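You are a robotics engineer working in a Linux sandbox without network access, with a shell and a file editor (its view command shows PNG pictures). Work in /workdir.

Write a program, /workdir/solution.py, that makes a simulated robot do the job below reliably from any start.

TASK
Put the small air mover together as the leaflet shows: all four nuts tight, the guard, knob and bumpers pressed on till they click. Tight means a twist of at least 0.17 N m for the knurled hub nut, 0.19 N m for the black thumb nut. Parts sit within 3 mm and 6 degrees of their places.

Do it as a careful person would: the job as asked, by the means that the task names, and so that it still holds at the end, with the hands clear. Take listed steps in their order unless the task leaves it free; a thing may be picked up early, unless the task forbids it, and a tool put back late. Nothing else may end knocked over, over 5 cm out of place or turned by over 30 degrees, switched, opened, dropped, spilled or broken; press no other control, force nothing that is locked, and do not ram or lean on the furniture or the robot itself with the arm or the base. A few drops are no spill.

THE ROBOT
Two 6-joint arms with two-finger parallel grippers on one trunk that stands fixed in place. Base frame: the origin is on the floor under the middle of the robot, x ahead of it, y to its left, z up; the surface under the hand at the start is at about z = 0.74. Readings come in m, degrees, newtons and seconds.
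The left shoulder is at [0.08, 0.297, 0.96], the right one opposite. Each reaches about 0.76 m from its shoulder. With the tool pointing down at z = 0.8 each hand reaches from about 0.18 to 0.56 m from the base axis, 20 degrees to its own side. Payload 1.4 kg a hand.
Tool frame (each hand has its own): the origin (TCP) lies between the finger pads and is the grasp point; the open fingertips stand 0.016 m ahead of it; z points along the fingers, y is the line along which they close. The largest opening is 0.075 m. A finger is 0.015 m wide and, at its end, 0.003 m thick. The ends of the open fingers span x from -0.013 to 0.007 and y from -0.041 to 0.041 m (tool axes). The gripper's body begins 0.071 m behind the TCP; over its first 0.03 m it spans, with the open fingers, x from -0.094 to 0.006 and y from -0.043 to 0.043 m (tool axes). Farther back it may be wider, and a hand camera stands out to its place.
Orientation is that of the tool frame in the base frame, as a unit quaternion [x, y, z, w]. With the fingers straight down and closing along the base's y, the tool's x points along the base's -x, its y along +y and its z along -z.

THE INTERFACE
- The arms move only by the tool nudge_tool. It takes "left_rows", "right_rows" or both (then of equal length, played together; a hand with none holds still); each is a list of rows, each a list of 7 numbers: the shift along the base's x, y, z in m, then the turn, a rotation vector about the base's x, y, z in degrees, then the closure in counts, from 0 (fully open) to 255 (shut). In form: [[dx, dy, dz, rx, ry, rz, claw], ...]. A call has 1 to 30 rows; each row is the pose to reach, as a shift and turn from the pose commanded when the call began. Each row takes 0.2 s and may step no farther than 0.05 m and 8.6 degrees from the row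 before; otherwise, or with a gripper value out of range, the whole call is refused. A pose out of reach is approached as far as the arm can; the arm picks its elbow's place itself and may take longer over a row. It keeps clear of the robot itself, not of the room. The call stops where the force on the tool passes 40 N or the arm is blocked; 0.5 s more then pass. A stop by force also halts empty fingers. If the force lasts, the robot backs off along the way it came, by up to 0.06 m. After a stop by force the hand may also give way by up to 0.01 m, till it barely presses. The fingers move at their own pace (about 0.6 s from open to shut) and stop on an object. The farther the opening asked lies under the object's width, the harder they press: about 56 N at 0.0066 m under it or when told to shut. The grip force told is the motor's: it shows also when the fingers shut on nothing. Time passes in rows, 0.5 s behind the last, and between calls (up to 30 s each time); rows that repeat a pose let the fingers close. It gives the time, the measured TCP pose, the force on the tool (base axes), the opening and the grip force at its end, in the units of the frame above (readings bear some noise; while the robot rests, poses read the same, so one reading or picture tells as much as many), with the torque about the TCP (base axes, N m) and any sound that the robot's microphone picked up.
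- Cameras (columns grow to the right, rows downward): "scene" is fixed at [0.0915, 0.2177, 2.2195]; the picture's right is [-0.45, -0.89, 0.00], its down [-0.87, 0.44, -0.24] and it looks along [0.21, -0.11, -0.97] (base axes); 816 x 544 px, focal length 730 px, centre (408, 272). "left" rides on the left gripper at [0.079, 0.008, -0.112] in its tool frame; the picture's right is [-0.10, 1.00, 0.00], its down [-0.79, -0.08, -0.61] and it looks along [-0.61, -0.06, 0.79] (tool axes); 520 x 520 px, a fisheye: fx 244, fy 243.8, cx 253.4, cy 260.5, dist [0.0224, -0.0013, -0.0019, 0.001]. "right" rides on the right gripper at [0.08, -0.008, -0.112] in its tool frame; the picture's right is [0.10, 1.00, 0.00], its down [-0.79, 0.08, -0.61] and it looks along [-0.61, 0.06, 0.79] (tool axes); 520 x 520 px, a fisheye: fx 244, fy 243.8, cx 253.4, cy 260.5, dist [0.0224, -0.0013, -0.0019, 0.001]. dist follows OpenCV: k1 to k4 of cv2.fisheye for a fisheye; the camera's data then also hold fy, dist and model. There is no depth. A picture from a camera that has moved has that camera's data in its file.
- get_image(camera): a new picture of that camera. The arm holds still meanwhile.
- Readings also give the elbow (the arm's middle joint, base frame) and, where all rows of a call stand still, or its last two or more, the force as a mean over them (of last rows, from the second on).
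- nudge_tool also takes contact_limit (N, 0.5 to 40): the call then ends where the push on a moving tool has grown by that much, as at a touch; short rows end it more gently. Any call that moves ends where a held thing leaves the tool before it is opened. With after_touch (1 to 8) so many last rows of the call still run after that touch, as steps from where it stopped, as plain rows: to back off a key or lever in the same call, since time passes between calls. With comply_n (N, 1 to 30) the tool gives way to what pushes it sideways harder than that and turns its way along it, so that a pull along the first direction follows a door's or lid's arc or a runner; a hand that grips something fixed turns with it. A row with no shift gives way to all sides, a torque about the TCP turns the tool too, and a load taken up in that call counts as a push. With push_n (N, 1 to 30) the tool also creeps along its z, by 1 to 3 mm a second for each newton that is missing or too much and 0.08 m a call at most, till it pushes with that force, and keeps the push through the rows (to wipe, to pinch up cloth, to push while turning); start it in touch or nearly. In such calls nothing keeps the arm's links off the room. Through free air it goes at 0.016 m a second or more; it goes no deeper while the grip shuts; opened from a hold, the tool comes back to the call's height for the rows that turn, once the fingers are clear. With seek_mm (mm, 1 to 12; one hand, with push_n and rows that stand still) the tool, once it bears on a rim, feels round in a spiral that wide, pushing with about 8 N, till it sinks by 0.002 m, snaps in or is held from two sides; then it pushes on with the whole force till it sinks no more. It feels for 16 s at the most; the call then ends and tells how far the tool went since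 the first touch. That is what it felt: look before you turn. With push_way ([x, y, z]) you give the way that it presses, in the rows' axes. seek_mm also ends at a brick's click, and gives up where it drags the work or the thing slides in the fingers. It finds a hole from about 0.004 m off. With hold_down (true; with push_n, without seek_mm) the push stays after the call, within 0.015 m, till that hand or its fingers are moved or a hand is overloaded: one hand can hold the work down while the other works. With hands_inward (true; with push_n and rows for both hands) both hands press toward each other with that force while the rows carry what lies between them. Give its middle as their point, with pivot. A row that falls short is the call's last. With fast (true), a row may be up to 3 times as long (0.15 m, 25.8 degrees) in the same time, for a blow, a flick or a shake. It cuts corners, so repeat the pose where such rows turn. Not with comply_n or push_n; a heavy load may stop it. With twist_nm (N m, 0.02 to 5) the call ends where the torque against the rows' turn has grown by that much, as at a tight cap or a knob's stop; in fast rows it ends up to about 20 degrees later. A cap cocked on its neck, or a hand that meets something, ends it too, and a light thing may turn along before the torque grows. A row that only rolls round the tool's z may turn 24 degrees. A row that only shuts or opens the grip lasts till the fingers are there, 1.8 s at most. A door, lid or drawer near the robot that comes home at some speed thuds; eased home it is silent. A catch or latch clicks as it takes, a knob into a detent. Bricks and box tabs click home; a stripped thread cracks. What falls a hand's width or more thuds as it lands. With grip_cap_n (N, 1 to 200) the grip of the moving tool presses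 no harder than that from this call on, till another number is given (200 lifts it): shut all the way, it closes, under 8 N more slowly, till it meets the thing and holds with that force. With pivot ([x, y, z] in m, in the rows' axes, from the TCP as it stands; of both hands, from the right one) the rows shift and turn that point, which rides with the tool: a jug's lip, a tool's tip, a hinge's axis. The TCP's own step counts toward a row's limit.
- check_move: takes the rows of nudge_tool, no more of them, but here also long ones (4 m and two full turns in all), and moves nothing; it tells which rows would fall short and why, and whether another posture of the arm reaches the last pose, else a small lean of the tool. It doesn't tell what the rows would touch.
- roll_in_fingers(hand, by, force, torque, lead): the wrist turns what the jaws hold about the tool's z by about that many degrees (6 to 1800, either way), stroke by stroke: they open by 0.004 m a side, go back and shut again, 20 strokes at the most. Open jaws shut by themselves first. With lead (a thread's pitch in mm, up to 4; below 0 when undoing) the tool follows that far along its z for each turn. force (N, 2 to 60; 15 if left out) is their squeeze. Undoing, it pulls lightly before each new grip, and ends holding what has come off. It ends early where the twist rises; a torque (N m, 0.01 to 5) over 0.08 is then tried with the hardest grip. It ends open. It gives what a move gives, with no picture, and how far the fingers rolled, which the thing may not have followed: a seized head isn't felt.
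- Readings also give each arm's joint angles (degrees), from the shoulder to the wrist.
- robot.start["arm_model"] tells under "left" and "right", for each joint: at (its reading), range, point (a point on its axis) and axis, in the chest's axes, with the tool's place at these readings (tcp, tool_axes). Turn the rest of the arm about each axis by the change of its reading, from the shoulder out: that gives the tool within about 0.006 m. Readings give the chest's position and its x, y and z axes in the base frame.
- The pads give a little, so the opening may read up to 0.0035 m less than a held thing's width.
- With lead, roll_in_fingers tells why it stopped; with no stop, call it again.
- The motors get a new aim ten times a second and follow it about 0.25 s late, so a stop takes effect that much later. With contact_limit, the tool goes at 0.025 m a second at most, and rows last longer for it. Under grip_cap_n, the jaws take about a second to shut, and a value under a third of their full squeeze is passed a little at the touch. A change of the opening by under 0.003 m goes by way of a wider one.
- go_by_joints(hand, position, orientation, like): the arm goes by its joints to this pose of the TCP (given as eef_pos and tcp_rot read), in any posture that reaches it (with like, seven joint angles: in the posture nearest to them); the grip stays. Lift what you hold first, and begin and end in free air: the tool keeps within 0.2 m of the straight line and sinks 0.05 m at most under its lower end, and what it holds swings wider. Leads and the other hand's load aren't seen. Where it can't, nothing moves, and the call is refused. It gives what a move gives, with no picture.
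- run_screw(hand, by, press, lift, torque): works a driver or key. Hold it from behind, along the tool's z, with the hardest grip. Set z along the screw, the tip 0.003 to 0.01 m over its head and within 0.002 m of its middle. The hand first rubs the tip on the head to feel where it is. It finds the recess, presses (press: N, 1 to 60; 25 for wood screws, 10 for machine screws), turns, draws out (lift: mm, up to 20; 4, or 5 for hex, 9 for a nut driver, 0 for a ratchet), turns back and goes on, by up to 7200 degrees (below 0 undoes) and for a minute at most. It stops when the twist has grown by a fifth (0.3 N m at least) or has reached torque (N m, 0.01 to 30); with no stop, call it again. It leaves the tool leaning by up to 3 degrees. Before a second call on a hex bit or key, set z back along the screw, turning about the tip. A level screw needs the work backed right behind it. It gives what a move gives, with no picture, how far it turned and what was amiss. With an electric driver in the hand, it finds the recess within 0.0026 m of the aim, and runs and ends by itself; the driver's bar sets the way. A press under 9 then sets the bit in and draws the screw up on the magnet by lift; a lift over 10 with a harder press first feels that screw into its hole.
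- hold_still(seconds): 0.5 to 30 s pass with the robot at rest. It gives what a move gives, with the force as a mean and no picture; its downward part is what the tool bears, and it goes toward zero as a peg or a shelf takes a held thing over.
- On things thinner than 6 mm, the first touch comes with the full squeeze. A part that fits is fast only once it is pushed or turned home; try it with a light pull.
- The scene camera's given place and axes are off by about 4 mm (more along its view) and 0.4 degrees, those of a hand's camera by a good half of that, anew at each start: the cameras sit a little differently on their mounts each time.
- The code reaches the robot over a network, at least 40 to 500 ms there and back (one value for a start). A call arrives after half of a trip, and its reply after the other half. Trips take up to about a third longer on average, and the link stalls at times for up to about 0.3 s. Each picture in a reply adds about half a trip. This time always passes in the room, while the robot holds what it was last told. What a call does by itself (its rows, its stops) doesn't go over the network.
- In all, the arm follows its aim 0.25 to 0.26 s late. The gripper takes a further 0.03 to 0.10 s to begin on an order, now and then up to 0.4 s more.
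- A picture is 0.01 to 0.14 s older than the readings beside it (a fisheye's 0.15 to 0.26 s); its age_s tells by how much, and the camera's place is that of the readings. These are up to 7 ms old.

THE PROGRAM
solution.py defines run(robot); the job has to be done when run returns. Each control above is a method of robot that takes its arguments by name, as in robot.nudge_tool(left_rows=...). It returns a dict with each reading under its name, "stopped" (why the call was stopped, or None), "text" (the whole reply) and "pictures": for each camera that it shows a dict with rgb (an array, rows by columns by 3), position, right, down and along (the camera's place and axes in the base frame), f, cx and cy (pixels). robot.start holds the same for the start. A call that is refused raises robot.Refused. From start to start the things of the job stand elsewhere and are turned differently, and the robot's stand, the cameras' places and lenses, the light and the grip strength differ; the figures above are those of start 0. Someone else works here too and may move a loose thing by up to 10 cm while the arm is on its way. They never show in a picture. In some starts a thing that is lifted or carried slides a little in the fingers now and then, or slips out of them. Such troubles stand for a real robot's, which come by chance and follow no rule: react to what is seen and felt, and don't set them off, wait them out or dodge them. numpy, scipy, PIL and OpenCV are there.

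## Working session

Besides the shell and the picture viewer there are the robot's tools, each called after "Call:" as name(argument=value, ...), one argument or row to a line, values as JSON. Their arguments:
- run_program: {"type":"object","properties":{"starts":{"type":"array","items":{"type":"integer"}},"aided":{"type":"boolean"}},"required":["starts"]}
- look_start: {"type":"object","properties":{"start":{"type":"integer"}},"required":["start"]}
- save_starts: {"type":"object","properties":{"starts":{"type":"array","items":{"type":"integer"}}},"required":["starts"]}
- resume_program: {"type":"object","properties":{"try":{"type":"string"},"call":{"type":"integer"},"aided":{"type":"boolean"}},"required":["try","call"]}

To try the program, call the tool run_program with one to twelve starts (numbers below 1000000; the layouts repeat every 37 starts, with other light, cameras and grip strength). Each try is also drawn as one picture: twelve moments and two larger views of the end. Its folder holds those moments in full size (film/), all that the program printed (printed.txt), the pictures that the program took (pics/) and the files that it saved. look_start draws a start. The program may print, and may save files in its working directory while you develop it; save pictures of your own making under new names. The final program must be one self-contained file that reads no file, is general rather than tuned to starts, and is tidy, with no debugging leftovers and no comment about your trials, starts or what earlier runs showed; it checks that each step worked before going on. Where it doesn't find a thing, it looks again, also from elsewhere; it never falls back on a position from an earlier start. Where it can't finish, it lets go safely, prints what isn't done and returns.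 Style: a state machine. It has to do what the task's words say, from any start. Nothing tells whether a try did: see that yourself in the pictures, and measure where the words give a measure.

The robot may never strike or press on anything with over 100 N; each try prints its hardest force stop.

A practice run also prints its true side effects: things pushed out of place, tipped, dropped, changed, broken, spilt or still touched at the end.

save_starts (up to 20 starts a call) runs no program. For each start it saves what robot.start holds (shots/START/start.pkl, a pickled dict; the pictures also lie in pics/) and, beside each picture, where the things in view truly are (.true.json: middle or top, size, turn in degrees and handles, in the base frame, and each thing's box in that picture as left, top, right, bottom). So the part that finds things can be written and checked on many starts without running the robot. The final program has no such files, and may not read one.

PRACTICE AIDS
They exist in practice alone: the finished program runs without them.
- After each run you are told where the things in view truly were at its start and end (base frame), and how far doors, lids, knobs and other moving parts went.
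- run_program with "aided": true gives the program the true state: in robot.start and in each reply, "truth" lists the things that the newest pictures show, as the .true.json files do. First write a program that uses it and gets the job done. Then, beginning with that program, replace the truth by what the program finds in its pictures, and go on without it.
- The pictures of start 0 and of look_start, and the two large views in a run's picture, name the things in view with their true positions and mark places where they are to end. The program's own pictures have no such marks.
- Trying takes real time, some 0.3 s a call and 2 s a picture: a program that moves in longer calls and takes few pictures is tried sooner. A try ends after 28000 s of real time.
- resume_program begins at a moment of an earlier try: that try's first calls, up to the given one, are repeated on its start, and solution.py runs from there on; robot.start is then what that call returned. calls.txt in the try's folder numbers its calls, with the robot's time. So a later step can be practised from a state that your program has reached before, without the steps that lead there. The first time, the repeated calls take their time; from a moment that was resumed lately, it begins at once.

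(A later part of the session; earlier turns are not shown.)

```bash
cd /workdir; cat src/h_states.py
```

```text
# ---------------------------------------------------------------- a part in the hand

def hold_spread(part, slide, swing, tight):
    """The covariance of a held part, in the tool's frame: it is free along the pads, and tight across them."""
    M = lever(part.local[:3, 3] - PAD)
    P = spread([slide / 2, tight, slide / 2], [2 * tight, swing, 2 * tight])
    P[:3, :3] += np.outer(part.local[:3, 2], part.local[:3, 2]) * (slide * MM) ** 2
    if len(GRIPS[part.kind].lines) == len(LINES):
        P[3:, 3:] += np.outer(part.local[:3, 2], part.local[:3, 2]) * (swing * DEG) ** 2
    if part.kind == 'upper':
        P += spread([0, 0.2, 0], [swing, 0, swing / 1.5])
    return M @ P @ M.T


def attach(world, arm, part, hold):
    """Notes that the shut jaws have centred and squared the part."""
    local = inverse(arm.pose) @ part.pose
    spot = carried(hold, PAD[None])
    axis = local[:3, 2] * [1, 0, 1]
    R = turn(np.cross(local[:3, 2], axis / norm(axis))) @ local[:3, :3]
    if part.kind == 'grille':
        R = turn(np.cross(R @ hold[:3, 1], [0, 1, 0])) @ R
    part.local = frame(R, carried(local, spot)[0] * [1, 0, 1] - R @ spot[0])
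    world.belief.reset(part, arm, arm.pose @ part.local, hold_spread(part, 1.5, 1.0, 0.3))
    arm.held = part


def tool_for(arm, pose):
    """The tool's pose that gives the held part this pose, or the nearest one that is as good."""
    part = arm.held
    off = yaw_of(part.pose) - yaw_of(pose)
    if part.kind in PERIOD:
        off -= wrapped(off, PERIOD[part.kind])
    return pose @ upright(0, 0, 0, off) @ inverse(part.local)


def levelled(pose, height):
    return upright(*pose[:2, 3], height, yaw_of(pose))


# ---------------------------------------------------------------- the job

State = enum.Enum('State', 'SURVEY CHOOSE SEARCH ARRANGE REACH GRASP DRAG CARRY ALIGN INSERT RELEASE SCREW RECOVER FINISH')


class Assembly:
    """The state machine: each state does one step, checks it, and names the next state."""

    MOST_DRAGS, MOST_TROUBLES, MOST_LEGS = 4, 8, 30

    def __init__(self, robot):
        self.robot, self.world = robot, World(robot)
        self.shell = self.world.first('lower')
        self.seats = [Seat(kind, self.world.first(base), upright(x * MM, y * MM, rest * MM), (entry - rest) * MM, fastening)
                      for kind, base, spots, rest, entry, fastening in LEAFLET for x, y in spots]
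        self.seat, self.leg, self.arm, self.wanted = self.seats[0], None, self.world.arms[0], None
        self.shell_goal, self.settled, self.drags, self.held_gap = None, None, 0, 0.0
        self.troubles, self.legs = collections.Counter(), collections.Counter()

    def run(self, state=State.SURVEY):
        while state is not None:
            state = self.step(state)

    def step(self, state):
        try:
            return getattr(self, state.name.lower())()
        except (Trouble, self.robot.Refused) as trouble:
            print(f'{self.seat.kind}, {state.name.lower()}: {trouble}')
            self.troubles[self.seat] += 1
            return State.RECOVER if self.troubles[self.seat] <= self.MOST_TROUBLES else State.FINISH

    def loose(self, kind):
        """The parts of this kind that are in sight and not yet on their seats."""
        seated = [seat.part for seat in self.seats]
        return [b for b in self.world.things if b.kind == kind and b.root.seen and b not in seated]

    def survey(self):
        world = self.world
        for arm, post in itertools.product(world.arms, LOOKOUTS):
            world.look_from(arm, post)
        for arm, post in itertools.product(world.arms, MORE_LOOKOUTS[:len(MORE_LOOKOUTS) // 2]):
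            if world.unseen():
                world.look_from(arm, post)
        world.widen_bounds()
        return State.CHOOSE

    def choose(self):
        """Decides what has to be done next for the first open step of the leaflet."""
        if all(seat.done for seat in self.seats):
            return State.FINISH
        seat = self.seat = next(seat for seat in self.seats if not seat.done)
        self.legs[seat] += 1
        if self.legs[seat] > self.MOST_LEGS:
            return State.FINISH
        if not self.shell.seen or not (seat.part or self.loose(seat.kind)):
            self.wanted = seat.kind if self.shell.seen else 'lower'
            return State.SEARCH
        if seat.part:
            return State.SCREW
        if self.settled is None or norm(self.settled - self.shell.place) > 0.04:
            return State.ARRANGE
        for part in sorted(self.loose(seat.kind), key=lambda b: norm(b.place - seat.pose[:3, 3])):
            self.leg = plan_leg(self.world, part, seat)
            if np.isfinite(self.leg.cost):
                return State.REACH
        raise Trouble('no hand can take the part to its seat')

    def search(self):
        """Looks for what is wanted from more and more places, beginning near where it was last."""
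        world = self.world
        missing = [b.root for b in world.things if b.kind == self.wanted and not b.root.seen]
        last = max((b.place for b in missing), key=lambda place: place[0])
        for arm in sorted(world.arms, key=lambda arm: norm(arm.root - last)):
            for post in sorted(LOOKOUTS + MORE_LOOKOUTS, key=lambda post: norm(arm.post(*post)[:3, 3] - last)):
                world.look_from(arm, post)
                if any(b.seen for b in missing):
                    world.widen_bounds()
                    return State.CARRY if self.arm.held else State.CHOOSE
        self.troubles[self.seat] += self.MOST_TROUBLES // 2
        raise Trouble(f'the {self.wanted} is not to be found')

    def arrange(self):
        """Brings the lower shell within easy reach of both hands, first putting aside what is in its way."""
        world = self.world
        if self.shell_goal is None:
            self.shell_goal = plan_shell(world, [seat for seat in self.seats if not seat.done])
        way = way_between(self.shell.pose, self.shell_goal)
        blockers = in_the_way(world, self.shell, way)
        legs = (plan_stop(world, b, hold_costs(world, b, b.pose, LIFT), taken=way)
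                for b in blockers + shut_off(world, self.shell, self.shell_goal))
        if not blockers and self.drags < self.MOST_DRAGS and norm(difference(way[-1], way[0])) > 0.01:
            legs = itertools.chain(legs, [plan_drag(world, self.shell_goal)])
        self.leg = next((leg for leg in legs if np.isfinite(leg.cost)), None)
        if self.leg:
            return State.REACH
        self.shell_goal, self.settled = None, self.shell.place
        return State.CHOOSE

    def reach(self):
        """Brings the open hand over the part and sees that the part is still as planned."""
        leg, arm = self.leg, self.leg.arm
        self.arm, planned = arm, leg.part.pose
        arm.open_to(leg.grip.opening)
        self.world.travel(arm, shifted(planned @ leg.hold, (leg.overlap + 0.02) * UP))
        self.world.look(arm)
        off = difference(leg.part.pose, planned)
        return State.GRASP if leg.part.root.seen and norm(off[:3]) < 0.008 and norm(off[3:]) < 10 * DEG else State.CHOOSE

    def grasp(self):
        leg, arm, part = self.leg, self.arm, self.leg.part
        arm.move(shifted(part.pose @ leg.hold, (leg.overlap + 0.002) * UP), speed=0.012)
        if arm.steer(part.pose @ leg.hold):
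            raise Trouble('the fingers met something')
        self.world.look(arm)
        off = norm(difference(part.pose @ leg.hold, arm.pose)[:3])
        if not part.root.seen or off > 0.007:
            raise Trouble('the part is not between the fingers')
        if off > 0.002:
            arm.steer(part.pose @ leg.hold)
        arm.grip((leg.grip.width - 8) * MM, grip_cap_n=200)
        self.held_gap = arm.gap
        if not max(leg.grip.width - 5, 2) < arm.gap / MM < leg.grip.width + 3:
            self.world.belief.loosen(part, flat(3, 2))
            raise Trouble('the jaws did not shut on the part')
        if part is self.shell:
            return State.DRAG
        lift = LIFT + self.seat.depth * (part.parent is not None and part.kind != 'grille')
        attach(self.world, arm, part, leg.hold)
        arm.shift(lift * UP, 0.01)
        return State.CARRY

    def drag(self):
        arm, shell, goal = self.arm, self.shell, self.leg.seat.pose
        self.drags, self.shell_goal = self.drags + 1, None
        hold = inverse(shell.pose) @ arm.pose
        if not arm.move(*(way_between(shell.pose, goal)[1:] @ hold), speed=0.01, rest=2):
            arm.play(arm.paced([arm.toward(goal @ hold)], 0.006), 2)
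        self.world.belief.reset(shell, None, levelled(arm.pose @ inverse(hold), TABLE), flat(6, 5))
        self.let_go(0.045)
        self.world.look(arm, Belief.WIDE)
        return State.CHOOSE

    def check_hold(self):
        if abs(self.arm.gap - self.held_gap) > 0.003:
            raise Trouble('the part has slipped from the fingers')

    def carry(self):
        """Takes the held part to over its seat, or to a free place if this hold does not serve there."""
        world, arm, part, seat = self.world, self.arm, self.arm.held, self.leg.seat
        self.check_hold()
        if seat.base and not self.shell.seen:
            self.wanted = 'lower'
            return State.SEARCH
        turns = upright(0, 0, 0, np.arange(0, 6.28, PERIOD.get(part.kind, 5 * DEG)))
        tools = seat.pose @ turns @ inverse(part.local)
        costs = tool_costs(world, arm, part, tools, seat.depth + LIFT)
        if not np.isfinite(costs.min()):
            self.leg.seat = self.spare_seat()
            return State.CARRY
        world.travel(arm, shifted(tools[costs.argmin()], (seat.depth + max(LIFT, 0.35 * part.shape.radius)) * UP))
        self.check_hold()
        return State.ALIGN

    def spare_seat(self):
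        """A free place on the table for the held part."""
        arm, part = self.arm, self.arm.held
        poses = free_poses(self.world, part)
        if part.kind not in PERIOD:
            poses = (poses[:, None] @ upright(0, 0, 0, np.arange(0, 6.28, 45 * DEG))).reshape(-1, 4, 4)
        costs = tool_costs(self.world, arm, part, poses @ inverse(part.local), LIFT) + 3 * norm(poses[:, :3, 3] - part.place)
        if part.kind == 'grille' or not np.isfinite(costs).any():
            raise Trouble('this hold serves neither at the seat nor on the table')
        return Seat(part.kind, None, poses[costs.argmin()])

    def watch(self, slide, swing, schedule=Belief.NARROW):
        """Looks at the held part, allowing that it has moved in the fingers by about so much (mm, degrees)."""
        part = self.arm.held
        self.check_hold()
        self.world.belief.loosen(part, hold_spread(part, slide, swing, 0.1))
        self.world.look(self.arm, schedule)

    def align(self):
        """Lowers the part to just over its seat, looking and correcting until it lines up."""
        arm, part, seat = self.arm, self.arm.held, self.leg.seat
        planned = seat.pose
        self.watch(1.5, 3, Belief.WIDE)
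        for _ in range(4):
            off = difference(seat.pose, planned)
            if seat.base and (not self.shell.seen or norm(off[:3]) > 0.015 or norm(off[3:]) > 10 * DEG):
                return State.CARRY
            arm.play(arm.paced([arm.toward(shifted(tool_for(arm, seat.pose), (seat.depth + 0.011) * UP))], 0.008))
            if seat.base is None:
                return State.INSERT
            arm.shift((seat.depth + 0.003) * UP - seat.miss(part), 0.008, 2)
            self.watch(0.3, 0.7)
            lean, yaw = seat.skew(part)
            if (norm(seat.miss(part)[:2]) < 0.002 and lean < min(3 * DEG, 0.004 / part.shape.radius)
                    and abs(yaw) < min(3 * DEG, 0.0012 / part.shape.radius)):
                break
        return State.INSERT

    def lower_to(self, height):
        """Takes the part down toward this height over its seat, making up sideways at the outset."""
        arm, miss = self.arm, self.leg.seat.miss(self.arm.held)
        first = shifted(arm.aim, [-miss[0], -miss[1], -0.002])
        arm.play([first] + arm.paced([first, shifted(arm.aim, height * UP - miss)], 0.006)[1:], 1)
        return self.leg.seat.miss(self.arm.held)[2]

    def insert(self):
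        """Sets the part in: first through the mouth of its seat, feeling for it if need be, then home."""
        arm, part, seat = self.arm, self.arm.held, self.leg.seat
        if seat.base is None:
            self.lower_to(-0.002)
            return State.RELEASE
        clicks, rim = arm.clicks, max(seat.depth - 0.0035, seat.depth / 2)
        if self.lower_to(seat.depth - 0.007) > rim and arm.clicks == clicks:
            arm.play([arm.aim] * 2, push_n=8, seek_mm=4, push_way=[0, 0, -1])
            self.watch(0.5, 1)
            if seat.miss(part)[2] > rim and arm.clicks == clicks:
                raise Trouble('the part does not enter its seat')
        if seat.fastening == 'press':
            for _ in range(9):
                if arm.clicks == clicks and arm.told('wrist_force')[2] < 26:
                    arm.shift(-0.003 * UP, 0.004, 1)
            if arm.clicks == clicks:
                raise Trouble('the part does not click home')
            return State.RELEASE
        arm.shift(-max(seat.miss(part)[2] + 0.003, 0) * UP, 0.006, 1)
        self.watch(0.3, 1)
        if seat.miss(part)[2] > min(0.003, rim):
            arm.shift(-0.005 * UP, 0.003, 1)
            self.watch(0.5, 1)
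        if seat.miss(part)[2] > min(0.003, rim) or norm(seat.miss(part)[:2]) > 0.0025:
            raise Trouble('the part does not go down on its seat')
        return State.RELEASE

    def let_go(self, lift):
        """Takes the strain off the hand, opens it a little and lifts it."""
        arm = self.arm
        arm.relax()
        arm.play([arm.aim])
        arm.grip(arm.gap + 0.013, grip_cap_n=200)
        arm.held = None
        arm.shift(lift * UP, 0.012, 2)

    def release(self):
        """Lets go of the part and sees that it stays where it was put."""
        world, arm, part, seat = self.world, self.arm, self.arm.held, self.leg.seat
        self.check_hold()
        pose = levelled(part.pose, seat.pose[2, 3])
        world.belief.reset(part, seat.base, pose, spread([1, 1, 2], [1, 1, 2]) if seat.base else flat(2, 2))
        world.belief.loosen(self.shell, flat(1, 0.5))
        self.let_go(self.leg.overlap + 0.02)
        world.look(arm)
        if seat.base is None:
            return State.CHOOSE
        if self.shell.seen and part.match < 0.3:
            world.lose(part)
            raise Trouble('the part has not stayed on its seat')
        if norm(seat.miss(part)) > 0.0035 or max(np.abs(seat.skew(part))) > 6 * DEG:
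            raise Trouble('the part sits askew')
        world.belief.reset(part, seat.base, levelled(part.pose, seat.pose[2, 3]), spread(0.4, 0.3))
        seat.part, seat.done = part, seat.fastening != 'screw'
        return State.CHOOSE

    def screw(self):
        """Runs a nut down with light, quick strokes and tightens it with the full grip."""
        world, seat, nut = self.world, self.seat, self.seat.part
        grip, (length, pitch) = GRIPS[nut.kind], THREADS[nut.kind]
        arm, tilt, first, last = plan_strokes(world, nut, shifted(seat.pose, -length * UP))
        self.arm = arm

        def sunk():
            return min(length, pitch * seat.turned / 360)

        def tools(lines):
            return shifted(seat.pose, -sunk() * UP) @ hold_pose(grip, tilt, 90, lines)

        def line():
            x, y, _ = arm.pose[:3, 1] @ seat.pose[:3, :3]
            return (first + last) / 2 + wrapped(np.arctan2(-y, -x) / DEG - (first + last) / 2, 360)

        def swing(end, step, sink=0.0, **options):
            start, count = line(), int(abs(end - line()) / step) + 1
            share = np.arange(1, count + 1) / count
            poses = shifted(tools(start + (end - start) * share), -sink * np.outer(share, UP))
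            return arm.play(arm.reading_for(poses), 1, **options), start - line()

        def stroke(end, step, squeeze, twist):
            arm.grip(0, grip_cap_n=squeeze)
            if abs(arm.gap / MM - grip.width + 1) > 3.5:
                raise Trouble('the jaws did not shut on the nut')
            stopped, angle = swing(end, step, 0.0015, twist_nm=twist, fast=step > 8)
            seat.turned += angle
            arm.relax()
            arm.grip(grip.opening)
            return stopped, angle

        arm.open_to(grip.opening)
        world.travel(arm, shifted(tools(first), 0.028 * UP))
        world.look(arm)
        if not self.shell.seen or norm(difference(tools(first), arm.pose)[:2]) > 0.012:
            return State.CHOOSE
        arm.move(tools(first), speed=0.008)
        quick, snug = 20 - 12 * np.sin(tilt), False
        for count in itertools.count(1):
            if snug:
                stopped, angle = stroke(max(last, first - 70), 3, 200, 0.27)
                if stopped and seat.turned > 0.6 * 360 * length / pitch:
                    break
                snug = False
            else:
                snug = stroke(last, quick, 15, 0.15)[0]
            swing(first, quick, fast=True)
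            nut.local = levelled(nut.local, seat.local[2, 3] - sunk())
            if seat.turned > 2 * 360 * length / pitch or count > 100:
                seat.turned = 0.0
                raise Trouble('the nut does not come tight')
            if count % 3 == 0:
                world.belief.loosen(self.shell, flat(1.5, 1))
                world.look(arm)
                if not self.shell.seen:
                    raise Trouble('the shell has moved')
        arm.shift(0.03 * UP, 0.012, 2)
        nut.local = levelled(nut.local, seat.local[2, 3] - length)
        world.belief.loosen(nut, spread([0, 0, 2], 0))
        world.belief.loosen(self.shell, flat(1.5, 1))
        world.look(arm)
        seat.done = True
        return State.CHOOSE

    def recover(self):
        """Backs the hand out of the trouble; a part that is still held is tried again."""
        arm = self.arm
        if arm.held and abs(arm.gap - self.held_gap) > 0.003:
            self.world.lose(arm.held)
            arm.held = None
        if arm.held:
            arm.relax()
            arm.shift((self.leg.seat.depth + 0.015) * UP, 0.008, 1)
            return State.CARRY
        self.let_go(0.04)
        self.world.look(arm, Belief.WIDE)
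        return State.CHOOSE

    def finish(self):
        """Puts down what is still held, takes the hands away and tells what is left undone."""
        arm = self.arm
        with contextlib.suppress(Trouble, self.robot.Refused):
            if arm.held:
                self.leg.seat = self.spare_seat()
                self.carry()
                self.align()
                self.insert()
                self.release()
        for arm in self.world.arms:
            with contextlib.suppress(Trouble, self.robot.Refused):
                self.world.park(arm)
        left = [seat.kind + ' (not tight)' * bool(seat.part) for seat in self.seats if not seat.done]
        print('Not done: ' + ', '.join(left) if left else 'The air mover is assembled.')


def run(robot):
    Assembly(robot).run()
```

```bash
cd /workdir; cat src/f_world.py src/g_plan.py
```

```text
# ---------------------------------------------------------------- the table and what stands on it

STAND_FRONT, STAND_TOP = 0.165, 0.905
# Places for a hand: the arm's swing outward (degrees), its reach, its height, and the tool's tilt and turn (degrees).
PARKING = (40, 0.27, 0.96, 10, 0)
LOOKOUTS = [(-50, 0.36, 0.92, 10, 0), (-40, 0.52, 0.92, 25, 0), (-15, 0.58, 0.92, 25, 0), (15, 0.52, 0.92, 20, 0),
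            (-5, 0.34, 0.92, 10, 0), (35, 0.36, 0.92, 10, 0)]
MORE_LOOKOUTS = [(swing, reach, 0.9, tilt, 30 * side) for side in (1, -1)
                 for reach, tilt, swings in ((0.28, 0, (-60, -20, 20)), (0.43, 10, (25, -5, -30, -50)), (0.56, 30, (-30, -5, 15)))
                 for swing in swings]


def flat(shift, yaw):
    """The covariance of something that stands on a level seat."""
    return spread([shift, shift, 0.15], [0.1, 0.1, yaw])


class World:
    """The arms and the things: looking at them, finding them, and moving among them.

    A thing that is not where it should be counts as unseen, but stays an obstacle until it is found again.
    """

    def __init__(self, robot):
        self.belief = Belief()
        self.arms = [Arm(robot, self.belief, name) for name in ('left', 'right')]
        self.things = [self.belief.add(Body(kind, SHAPES[kind], None, upright(-FAR, 0, TABLE)), flat(1, 1))
                       for kind in [*BLOBS, 'grille'] for _ in range(3 if kind in ('mount', 'nut', 'bumper') else 1)]
        stand = self.first('stand')
        self.belief.reset(self.first('grille'), stand, shifted(stand.pose, 5 * MM * UP), spread(0.7, 1))
        self.bounds = np.array([[0.45, 0.0], [0.45, 0.0]])

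    def first(self, kind):
        return next(thing for thing in self.things if thing.kind == kind)

    def group(self, thing):
        """The thing with all that sits on it."""
        return [thing] + [b for b in self.things if b.root is thing and b is not thing]

    def scene(self, arm):
        return [arm.fingers] + [b for b in self.things if b.root.seen]

    def unseen(self):
        return [b for b in self.things if b.parent is None and not b.seen]

    def widen_bounds(self):
        """The table is known to reach at least as far as things have been seen standing on it."""
        points = [carried(b.pose, b.shape.footprint())[:, :2] for b in self.things if b.parent is None and b.seen]
        points = np.vstack([self.bounds] + points)
        self.bounds = np.array([points.min(0), points.max(0)])

    def calibrate(self, arm, picture):
        """Finds how the camera sits on the hand from the outline of the fingers."""
        saved = self.belief.saved()
        self.belief.fit(picture, arm.camera, [arm.fingers], [arm.fingers], Belief.WIDE)
        if arm.fingers.match > 0.68:
            arm.fingers.seen = True
        else:
            self.belief.restore(saved)

    def look(self, arm, schedule=Belief.NARROW):
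        """Takes a picture, fits the things in it, and looks in it for those that are missing."""
        picture = arm.picture()
        bodies = self.scene(arm)
        arm.grey = picture.balance(bodies, arm.grey)
        for body in [arm.fingers] + self.things:
            body.match, body.shown = 0.0, 0
        if not arm.fingers.seen:
            self.calibrate(arm, picture)
            if not arm.fingers.seen:
                return picture
        subjects = [b for b in bodies if norm(b.place - arm.camera.place) < 0.35 + 3 * b.shape.radius
                    and b.root.parent in (None, arm)]
        saved = self.belief.saved()
        start = self.best_start(arm, picture, subjects, bodies)
        self.belief.fit(picture, arm.camera, subjects, bodies, schedule, start=start)
        scores = {b: joint_match(self.group(b)) for b in subjects[1:] if b.root is b}
        weak = [b for b, (match, shown) in scores.items() if shown and match < (0.3 if b.parent else 0.42)]
        if weak:
            self.belief.restore(saved)
            self.belief.fit(picture, arm.camera, [b for b in subjects if b.root not in weak], bodies, schedule, start=start)
        for thing in weak:
            if thing.parent is None and scores[thing][1] >= 12 + 400 * thing.shape.radius:
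                thing.seen = self.regain(arm, picture, thing)
        for kind in BLOBS:
            self.find(arm, picture, [b for b in self.unseen() if b.kind == kind])
        knob = self.first('knob')
        if knob.match > 0.5 and norm(knob.place - arm.camera.place) < 0.3:
            off = pointer_turn(picture, knob, self.scene(arm))
            if off is not None:
                knob.local = knob.local @ upright(0, 0, 0, off)
        return picture

    def look_from(self, arm, post):
        goal = arm.post(*post)
        if joint_room(arm.joints(goal)) > 0:
            self.travel(arm, goal)
            self.look(arm, Belief.WIDE)

    def lose(self, thing):
        self.belief.reset(thing, None, upright(*thing.place[:2], TABLE), flat(30, 30))
        thing.seen = False

    def best_start(self, arm, picture, subjects, bodies):
        """While the camera's bearing is poorly known, tries the fit from several sides of the estimate."""
        H = self.belief.motion(arm.camera, arm.camera.place)[3:]
        variances, axes = np.linalg.eigh(H @ self.belief.P @ H.T)
        ways = self.belief.P @ H.T @ axes / np.sqrt(variances)
        if variances[-1] < (1.5 * DEG) ** 2 or len(subjects) < 2:
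            return None
        saved, tried = self.belief.saved(), []
        for start in [0 * ways[:, 0], *(1.3 * ways[:, 1:].T), *(-1.3 * ways[:, 1:].T)]:
            self.belief.fit(picture, arm.camera, subjects, bodies, Belief.WIDE[:3], start=start)
            tried.append((joint_match(subjects[1:])[0], start))
            self.belief.restore(saved)
        return max(tried, key=lambda t: t[0])[1]

    def regain(self, arm, picture, thing):
        """Tries whether the thing has only been pushed a little."""
        saved = self.belief.saved()
        self.belief.loosen(thing, flat(8, 4))
        self.belief.fit(picture, arm.camera, self.group(thing), self.scene(arm), Belief.WIDE)
        if joint_match(self.group(thing))[0] > 0.5:
            return True
        self.belief.restore(saved)
        return False

    def find(self, arm, picture, missing):
        """Tries the missing things, all of one kind, at the likeliest blobs and keeps those that fit."""
        if not missing:
            return
        chart = Chart(picture, self.scene(arm), missing[0].kind)
        for cell in chart.blobs(len(missing) + 2):
            thing = min(missing, key=lambda b: norm(b.place - chart.points[tuple(cell)]))
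            saved, best = self.belief.saved(), (0, None)
            for pose in chart.guesses(self.group(thing), cell):
                best = max(best, (self.trial(arm, picture, thing, pose), self.belief.saved()), key=lambda t: t[0])
                self.belief.restore(saved)
            if best[0] > 0:
                self.belief.restore(best[1])
                missing.remove(thing)
            if not missing:
                return

    def trial(self, arm, picture, thing, pose):
        """Fits the thing from this pose on; returns its match, or nought if it does not look right there."""
        self.belief.reset(thing, None, pose, flat(30, 12))
        thing.seen, picture.pose = True, arm.camera.pose
        group, bodies = self.group(thing), self.scene(arm)
        coloured = saturation(tints(np.array(PAINT[BLOBS[thing.kind][0]][1]))) > 0.1
        limits = np.array([0.6, 0.85] if coloured else [0.12, 0.4])
        if (colour_errors(picture, group, bodies) > limits + [0.25, 0.45]).any():
            return 0
        self.belief.fit(picture, arm.camera, group, bodies, Belief.WIDE[int(thing.shape.radius < 0.02):], 0.5)
        match, shown = joint_match(group)
        if match < 0.7 or shown < 1050 * sum(b.shape.radius for b in group):
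            return 0
        return match * (colour_errors(picture, group, bodies) < limits).all()

    def clearance(self, poses, points, ignore=()):
        """For each tool pose, how far these points of the hand stay from all things (0.03 m at most)."""
        placed = carried(poses, points)
        x, _, z = np.moveaxis(placed, -1, 0)
        stand = np.maximum(x - STAND_FRONT, z - STAND_TOP)
        leaflet = max(self.bounds[1, 0], 0.6) + 0.025 + 0.7 * (z - TABLE) - x
        rooms = [b.distance(placed) for b in self.things if b not in ignore and not isinstance(b.parent, Arm)]
        return np.minimum.reduce(rooms + [z - TABLE + 8 * MM, stand, leaflet]).min(-1)

    def route(self, arm, goal):
        """Joint readings along a free way to the goal: straight up, over on an arc, and straight down."""
        points, best = arm.outline(), None
        heights = (0, 0.025, 0.05, 0.09, 0.13)
        ends = []
        for pose in (arm.pose, goal):
            q = arm.joints(shifted(pose, np.outer(heights, UP)))
            ends.append(q[:1 + int(np.cumprod(joint_room(q[1:]) > -2 * DEG).sum())])
        s = np.linspace(0, 1, 25)[:, None]
        arc = np.sin(np.pi / 2 * np.minimum(1, 3 * np.minimum(s, 1 - s))) * [0, -DEG, 0, 0, 0, 0]
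        at_ends = self.clearance(np.array([arm.pose, goal]), points)
        options = itertools.product(range(len(ends[0])), range(len(ends[1])), (0, 6, 13, 22, 35))
        for i, j, lift in sorted(options, key=lambda o: heights[o[0]] + heights[o[1]] + o[2] / 100):
            q = ends[0][i] * (1 - s) + ends[1][j] * s + lift * arc
            poses = arm.true_at(q)
            wanted = np.minimum.reduce([np.full(len(q), 0.02),
                                        at_ends[0] - MM + 0.5 * norm(poses[:, :3, 3] - arm.pose[:3, 3]),
                                        at_ends[1] - MM + 0.5 * norm(poses[:, :3, 3] - goal[:3, 3])])
            lack = (wanted - self.clearance(poses, points)).max()
            if best is None or lack < best[0]:
                best = lack, np.r_[ends[0][1:i + 1], q[1:], ends[1][:j][::-1]]
            if lack <= 0:
                break
        if best[0] > 0.012:
            raise Trouble('there is no free way for the hand')
        return best[1]

    def travel(self, arm, goal):
        """Takes the hand to the goal through free air, once the other one is out of the way."""
        for other in self.arms:
            if other is not arm:
                self.park(other)
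        self.fly(arm, goal)

    def park(self, arm):
        goal = arm.post(*PARKING)
        if norm(arm.pose[:3, 3] - goal[:3, 3]) > 0.04:
            self.fly(arm, goal)

    def fly(self, arm, goal):
        stopped = arm.play(arm.paced(tool_at(arm.root, self.route(arm, goal)), 0.04), 2)
        arm.relax()
        if stopped:
            raise Trouble(f'the {arm.name} arm was stopped on its way')


# ---------------------------------------------------------------- seats and holds

# The leaflet's steps: the part, what it goes on, where, the heights (mm) at which it rests and at which it
# first meets its seat, and how it is fastened.
LEAFLET = [
    ('mount', 'lower', PINS, 7, 31.2, None),
    ('motor', 'lower', [O], 21, 31.2, None),
    ('impeller', 'motor', [O], 28, 62.7, None),
    ('hub nut', 'motor', [O], 58, 62.7, 'screw'),
    ('knob', 'lower', [KNOB_SHAFT], 34, 44, 'press'),
    ('capacitor', 'lower', [SOCKET], 16, 32, None),
    ('grille', 'lower', [SLOT], 7, 43, None),
    ('upper', 'lower', [O], 44, 60, None),
    ('nut', 'lower', POSTS, 98, 103.6, 'screw'),
    ('bumper', 'upper', PEGS, 47, 55.3, 'press'),
    ('guard', 'upper', [O], 55, 61, 'press'),
]
# How far each nut runs down its thread, and the thread's pitch.
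THREADS = {'hub nut': (7 * MM, 1.05 * MM), 'nut': (7 * MM, 1.0 * MM)}
LIFT = 0.025


@dataclass(eq=False)
class Seat:
    """A place for a part on another part or, without a base, on the table."""
    kind: str
    base: Body
    local: np.ndarray
    depth: float = 0.0
    fastening: str = None
    part: Body = None
    turned: float = 0.0
    done: bool = False

    @property
    def pose(self):
        return self.local if self.base is None else self.base.pose @ self.local

    def miss(self, part):
        """How far the part is from this seat, where the two meet: the upper shell at its ears, all else at its foot."""
        mouth = np.array([[0, 0, 44 * MM * (self.kind == 'upper')]])
        return (carried(part.pose, mouth) - carried(self.pose, mouth))[0]

    def skew(self, part):
        """How far the part leans, and how far it is turned, against this seat."""
        yaw = wrapped(yaw_of(part.pose) - yaw_of(self.pose), PERIOD[self.kind]) if self.kind in PERIOD else 0.0
        return norm(part.pose[:3, 2] - self.pose[:3, 2]), yaw


@dataclass
class Grip:
    """How a part is held (mm, degrees): how low the fingertips go, how wide it is there, how much wider the jaws
    open, how far from its axis they sit, the lines they may close along, and the tool's best tilt."""
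    tip: float
    width: float
    slack: float = 14
    radius: float = 0
    lines: range = range(0, 360, 10)
    tilt: float = 0

    @property
    def opening(self):
        return (self.width + self.slack) * MM


GRIPS = {
    'mount': Grip(3, 20), 'nut': Grip(4, 25), 'hub nut': Grip(3, 24), 'bumper': Grip(4, 20), 'knob': Grip(4, 28),
    'capacitor': Grip(27, 26), 'motor': Grip(36, 7.5), 'impeller': Grip(8, 25.5), 'guard': Grip(14, 24),
    'grille': Grip(56, 4.5, 16, lines=range(0, 360, 180)),
    'upper': Grip(33, 43, 18, 68.5, range(100, 350, 10), 20),
    'lower': Grip(20, 4, 18, 88, range(100, 350, 10), 20),
}
PAD = np.array([0, 0, 9 * MM])
TILTS = np.array([0, 10, 20, 30, 38, 45, 52, 59]) * DEG
LINES = np.arange(0, 360, 10)


def hold_pose(grip, tilt, side, line):
    """The tool's pose in the part's frame, with the jaws closing along this line (degrees)."""
    tilt, side, line = np.broadcast_arrays(tilt, side, line)
    R = pointing((line + side) * DEG, tilt)
    spot = np.stack([*polar(grip.radius, line), grip.tip + 7 * (np.cos(tilt) + np.sin(tilt))], -1) * MM
    return frame(R, spot - R @ PAD)


def crowding(room):
    return np.where(room > 1.5 * MM, 12 * np.exp(-np.abs(room) / (3 * MM)), np.inf)


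@functools.lru_cache(None)
def holds(kind):
    """All holds on a part, by tilt, side and line, and how awkward each is in itself."""
    grip = GRIPS[kind]
    tilt, side, line = np.meshgrid(TILTS, [90, -90] if grip.radius else [90], LINES, indexing='ij')
    poses = hold_pose(grip, tilt, side, line)
    room = SHAPES[kind].distance(carried(poses, gripper_points(grip.opening)).reshape(-1, 3))
    cost = (tilt / DEG - grip.tilt) ** 2 / (20 if grip.tilt else 30) ** 2 + crowding(room.reshape(*tilt.shape, -1).min(-1) + MM)
    return poses, np.where(np.isin(line, grip.lines), cost - cost.min(), np.inf)


def strain(arm, tools, rise):
    """How awkward these tool poses, and those so much above them, are for the arm's joints."""
    q = arm.joints(tools)
    room = np.minimum(joint_room(q), joint_room(arm.joints(shifted(tools, rise * UP))))
    return np.where(room > 0, (q[..., 5] / (110 * DEG)) ** 2 + 2 * np.exp(-np.abs(room) / (5 * DEG)), np.inf)


def tool_costs(world, arm, part, tools, rise):
    """How awkward these tool poses are, for the joints and for the room that the hand has."""
    cost = strain(arm, tools, rise)
    usable = np.isfinite(cost)
    if usable.any():
        cost[usable] += crowding(world.clearance(tools[usable], gripper_points(GRIPS[part.kind].opening), [part]))
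    return cost


def hold_costs(world, part, poses, rise, roughly=False):
    """The costs of all holds, by arm, tilt, side and line, for the part standing in these poses."""
    tools, own = holds(part.kind)
    usable = np.isfinite(own)
    tools = poses[..., None, :, :] @ tools[usable]
    table = np.full(poses.shape[:-2] + (2,) + own.shape, np.inf)
    table[..., usable] = own[usable] / 2 + np.stack(
        [strain(arm, tools, rise) if roughly else tool_costs(world, arm, part, tools, rise) for arm in world.arms], -2)
    return table


def alike(table, kind):
    """For each hold, the cost of the best one that the part's symmetry makes equal to it."""
    steps = round(PERIOD.get(kind, 10 * DEG) / (10 * DEG))
    return np.tile(table.reshape(*table.shape[:-1], -1, steps).min(-2), len(LINES) // steps)


def least(table):
    return table.min((-1, -2, -3, -4))


# ---------------------------------------------------------------- planning

RELAY_COST = 3.0


@dataclass
class Leg:
    """One hand takes one part, by this hold, to this seat."""
    arm: Arm
    part: Body
    hold: np.ndarray
    seat: Seat
    cost: float

    @property
    def grip(self):
        return GRIPS[self.part.kind]

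    @property
    def overlap(self):
        """How far the fingertips go down beside the part."""
        return min(self.part.shape.high[2] - self.grip.tip * MM, 0.03)


def best_leg(world, part, table, seat):
    index = np.unravel_index(table.argmin(), table.shape)
    return Leg(world.arms[index[0]], part, holds(part.kind)[0][index[1:]], seat, table[index])


def free_poses(world, part, taken=()):
    """Poses in which the part could stand on the table, clear of all else and of these poses of the lower shell."""
    x, y = (np.arange(a, b, 0.035) for a, b in zip(*world.bounds))
    yaws = np.arange(0, PERIOD.get(part.kind, 30 * DEG) - DEG, 30 * DEG)
    poses = np.array([upright(a, b, TABLE, yaw) for a, b, yaw in itertools.product(x, y, yaws)])
    poses = poses[np.min([norm(poses[:, :2, 3] - arm.root[:2]) for arm in world.arms], 0) < 0.6]
    points = carried(poses, part.shape.footprint())
    inside = (points[..., :2] > world.bounds[0] - 5 * MM) & (points[..., :2] < world.bounds[1] + 5 * MM)
    poses, points = poses[inside.all((1, 2))], points[inside.all((1, 2))]
    others = [b for b in world.things if b is not part] + [Body('lower', CASING, None, T) for T in taken]
    room = np.min([b.distance(points).min(1) for b in others], 0)
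    return poses[room > (0.012 if part.shape.radius > 0.05 else 0.028)]


def plan_stop(world, part, take, put=None, taken=()):
    """The best leg to a free place on the table from which the part can be taken on; its cost is that of both legs."""
    def totals(there):
        onward = least(there if put is None else there + put)
        return take + alike(there, part.kind) + onward[..., None, None, None, None] + RELAY_COST

    poses = free_poses(world, part, taken)
    poses = poses[::1 + len(poses) // 200]
    if not len(poses) or not np.isfinite(least(take)):
        return Leg(None, part, None, None, np.inf)
    way = 2 * norm(poses[:, :3, 3] - part.place)
    order = np.argsort(least(totals(hold_costs(world, part, poses, LIFT, True))) + way)
    legs = [best_leg(world, part, totals(hold_costs(world, part, poses[k], LIFT)) + way[k], Seat(part.kind, None, poses[k]))
            for k in order[:8]]
    return min(legs, key=lambda leg: leg.cost)


def plan_leg(world, part, seat):
    """The next leg of the part's way to its seat: straight there, or to a stop where it is gripped anew."""
    take = hold_costs(world, part, part.pose, LIFT)
    grazing = (TILTS[:, None, None] / (30 * DEG)) ** 4
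    put = alike(hold_costs(world, part, seat.pose, seat.depth + LIFT), part.kind) + grazing
    leg = best_leg(world, part, take + put, seat)
    if leg.cost > (least(take) + least(put) + RELAY_COST + 0.5) and part.kind != 'grille':
        leg = min(leg, plan_stop(world, part, take, put), key=lambda leg: leg.cost)
    return leg


def way_between(start, end):
    step = difference(end, start)
    return np.array([nudged(start, share * step) for share in np.linspace(0, 1, 7)])


def in_the_way(world, shell, poses):
    """The things that the shell would meet in these poses, or would stand too close to in the last."""
    points = carried(poses, shell.shape.footprint())
    wanted = np.r_[np.full(len(poses) - 1, 0.008), 0.02]
    rooms = {b: b.distance(points).min(1) for b in world.things if b.parent is None and b is not shell}
    return [b for b, room in rooms.items() if (room < np.minimum(wanted, room[0] - MM)).any()]


def shut_off(world, shell, pose):
    """The small parts that no hand could get at once the shell stood, closed, in this pose."""
    before = shell.local, shell.shape
    shell.local, shell.shape = pose, CASING
    small = [b for b in world.things if b.parent is None and b.seen and b.shape.radius < 0.032 and b.kind in GRIPS]
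    found = [b for b in small if 0 < b.place[0] - shell.place[0] and norm(b.place - shell.place) < 0.32
             and least(hold_costs(world, b, b.pose, LIFT)) > 8]
    shell.local, shell.shape = before
    return found


def plan_shell(world, seats):
    """The pose of the lower shell in which these seats are easiest to reach, counting the work of getting it there."""
    shell, grille = world.first('lower'), world.first('grille')
    x, y, _ = shell.place
    moves = itertools.product(np.arange(0, -0.22, -0.02), np.arange(-0.1, 0.11, 0.025), np.arange(-120, 121, 15) * DEG)
    poses = np.array([upright(x + dx, y + dy, TABLE, yaw_of(shell.pose) + yaw) for dx, dy, yaw in moves])
    front = carried(poses, shell.shape.footprint())[..., 0].min(1)
    poses = np.r_[[shell.pose], poses[front > world.bounds[0, 0] - 0.01]]
    steps = difference(poses, shell.pose)
    cost = (norm(steps) > 1e-6) * (2.5 + 4 * norm(steps[:, :3]) + norm(steps[:, 3:]) / (60 * DEG))
    for seat in seats:
        spot = (poses @ seat.local)[:, :2, 3]
        side = np.sign(sum(b.place[1] for b in world.things if b.kind == seat.kind and b.root.seen))
        far = np.array([(np.maximum(norm(spot - arm.root[:2]) - 0.42, 0) / 0.16) ** 3 for arm in world.arms])
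        cost += (far + [[RELAY_COST / 2 * (arm.side != side)] for arm in world.arms]).min(0)
        cost += 2 * far.min(0) * (seat.fastening == 'screw')
        cost += (np.maximum((0.39 if seat.kind == 'grille' else 0.3) - spot[:, 0], 0) / 0.03) ** 2
        if seat.kind == 'grille' and grille.root.seen:
            put = alike(hold_costs(world, grille, poses @ seat.local, seat.depth + LIFT, True), 'grille')
            cost += np.minimum(least(hold_costs(world, grille, grille.pose, LIFT) + put), 30)
    best = np.inf, shell.pose
    for k in np.argsort(cost):
        if cost[k] > best[0]:
            break
        blockers = in_the_way(world, shell, way_between(shell.pose, poses[k]))
        total = cost[k] + sum(np.inf if b.kind == 'stand' else 0.7 + 25 * b.shape.radius for b in blockers)
        if total < best[0]:
            stuck = [least(hold_costs(world, b, b.pose, LIFT)) > 12 for b in shut_off(world, shell, poses[k])]
            best = min(best, (total + len(stuck) + 10 * sum(stuck), poses[k]), key=lambda t: t[0])
    return best[1]


def plan_drag(world, goal):
    """A hold on the lower shell's wall by which one hand can draw it to the goal, or a good part of the way."""
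    shell = world.first('lower')
    way = way_between(shell.pose, goal)
    pull = (goal[:3, 3] - shell.place) @ shell.pose[:3, :3]
    trailing = norm(pull) - np.stack(polar(1, LINES), -1) @ pull[:2]
    tables = hold_costs(world, shell, way, LIFT)
    legs = [best_leg(world, shell, tables[:n + 1].max(0) + tables[0] + 10 * trailing + 1.5 * (6 - n), Seat('lower', None, way[n]))
            for n in (6, 4, 2)]
    return min(legs, key=lambda leg: leg.cost)


def plan_strokes(world, nut, pose):
    """The arm, the tilt, and the first and last line (degrees) of the longest good stroke on a nut in this pose."""
    table = hold_costs(world, nut, pose, 0.012)[:, :, 0]
    own = holds(nut.kind)[1][:, 0] / 2
    worst, options = table - own, []
    for steps in range(1, 21):
        worst = np.maximum(worst, np.roll(table - own, steps, -1))
        cost = 40 / steps + worst + 2 * own
        arm, tilt, line = np.unravel_index(cost.argmin(), cost.shape)
        options.append((cost.min(), world.arms[arm], TILTS[tilt], LINES[line], LINES[line] - 10 * steps))
    cost, *stroke = min(options, key=lambda option: option[0])
    if not np.isfinite(cost):
        raise Trouble(f'no hand has room to turn the {nut.kind}')
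    return stroke
```

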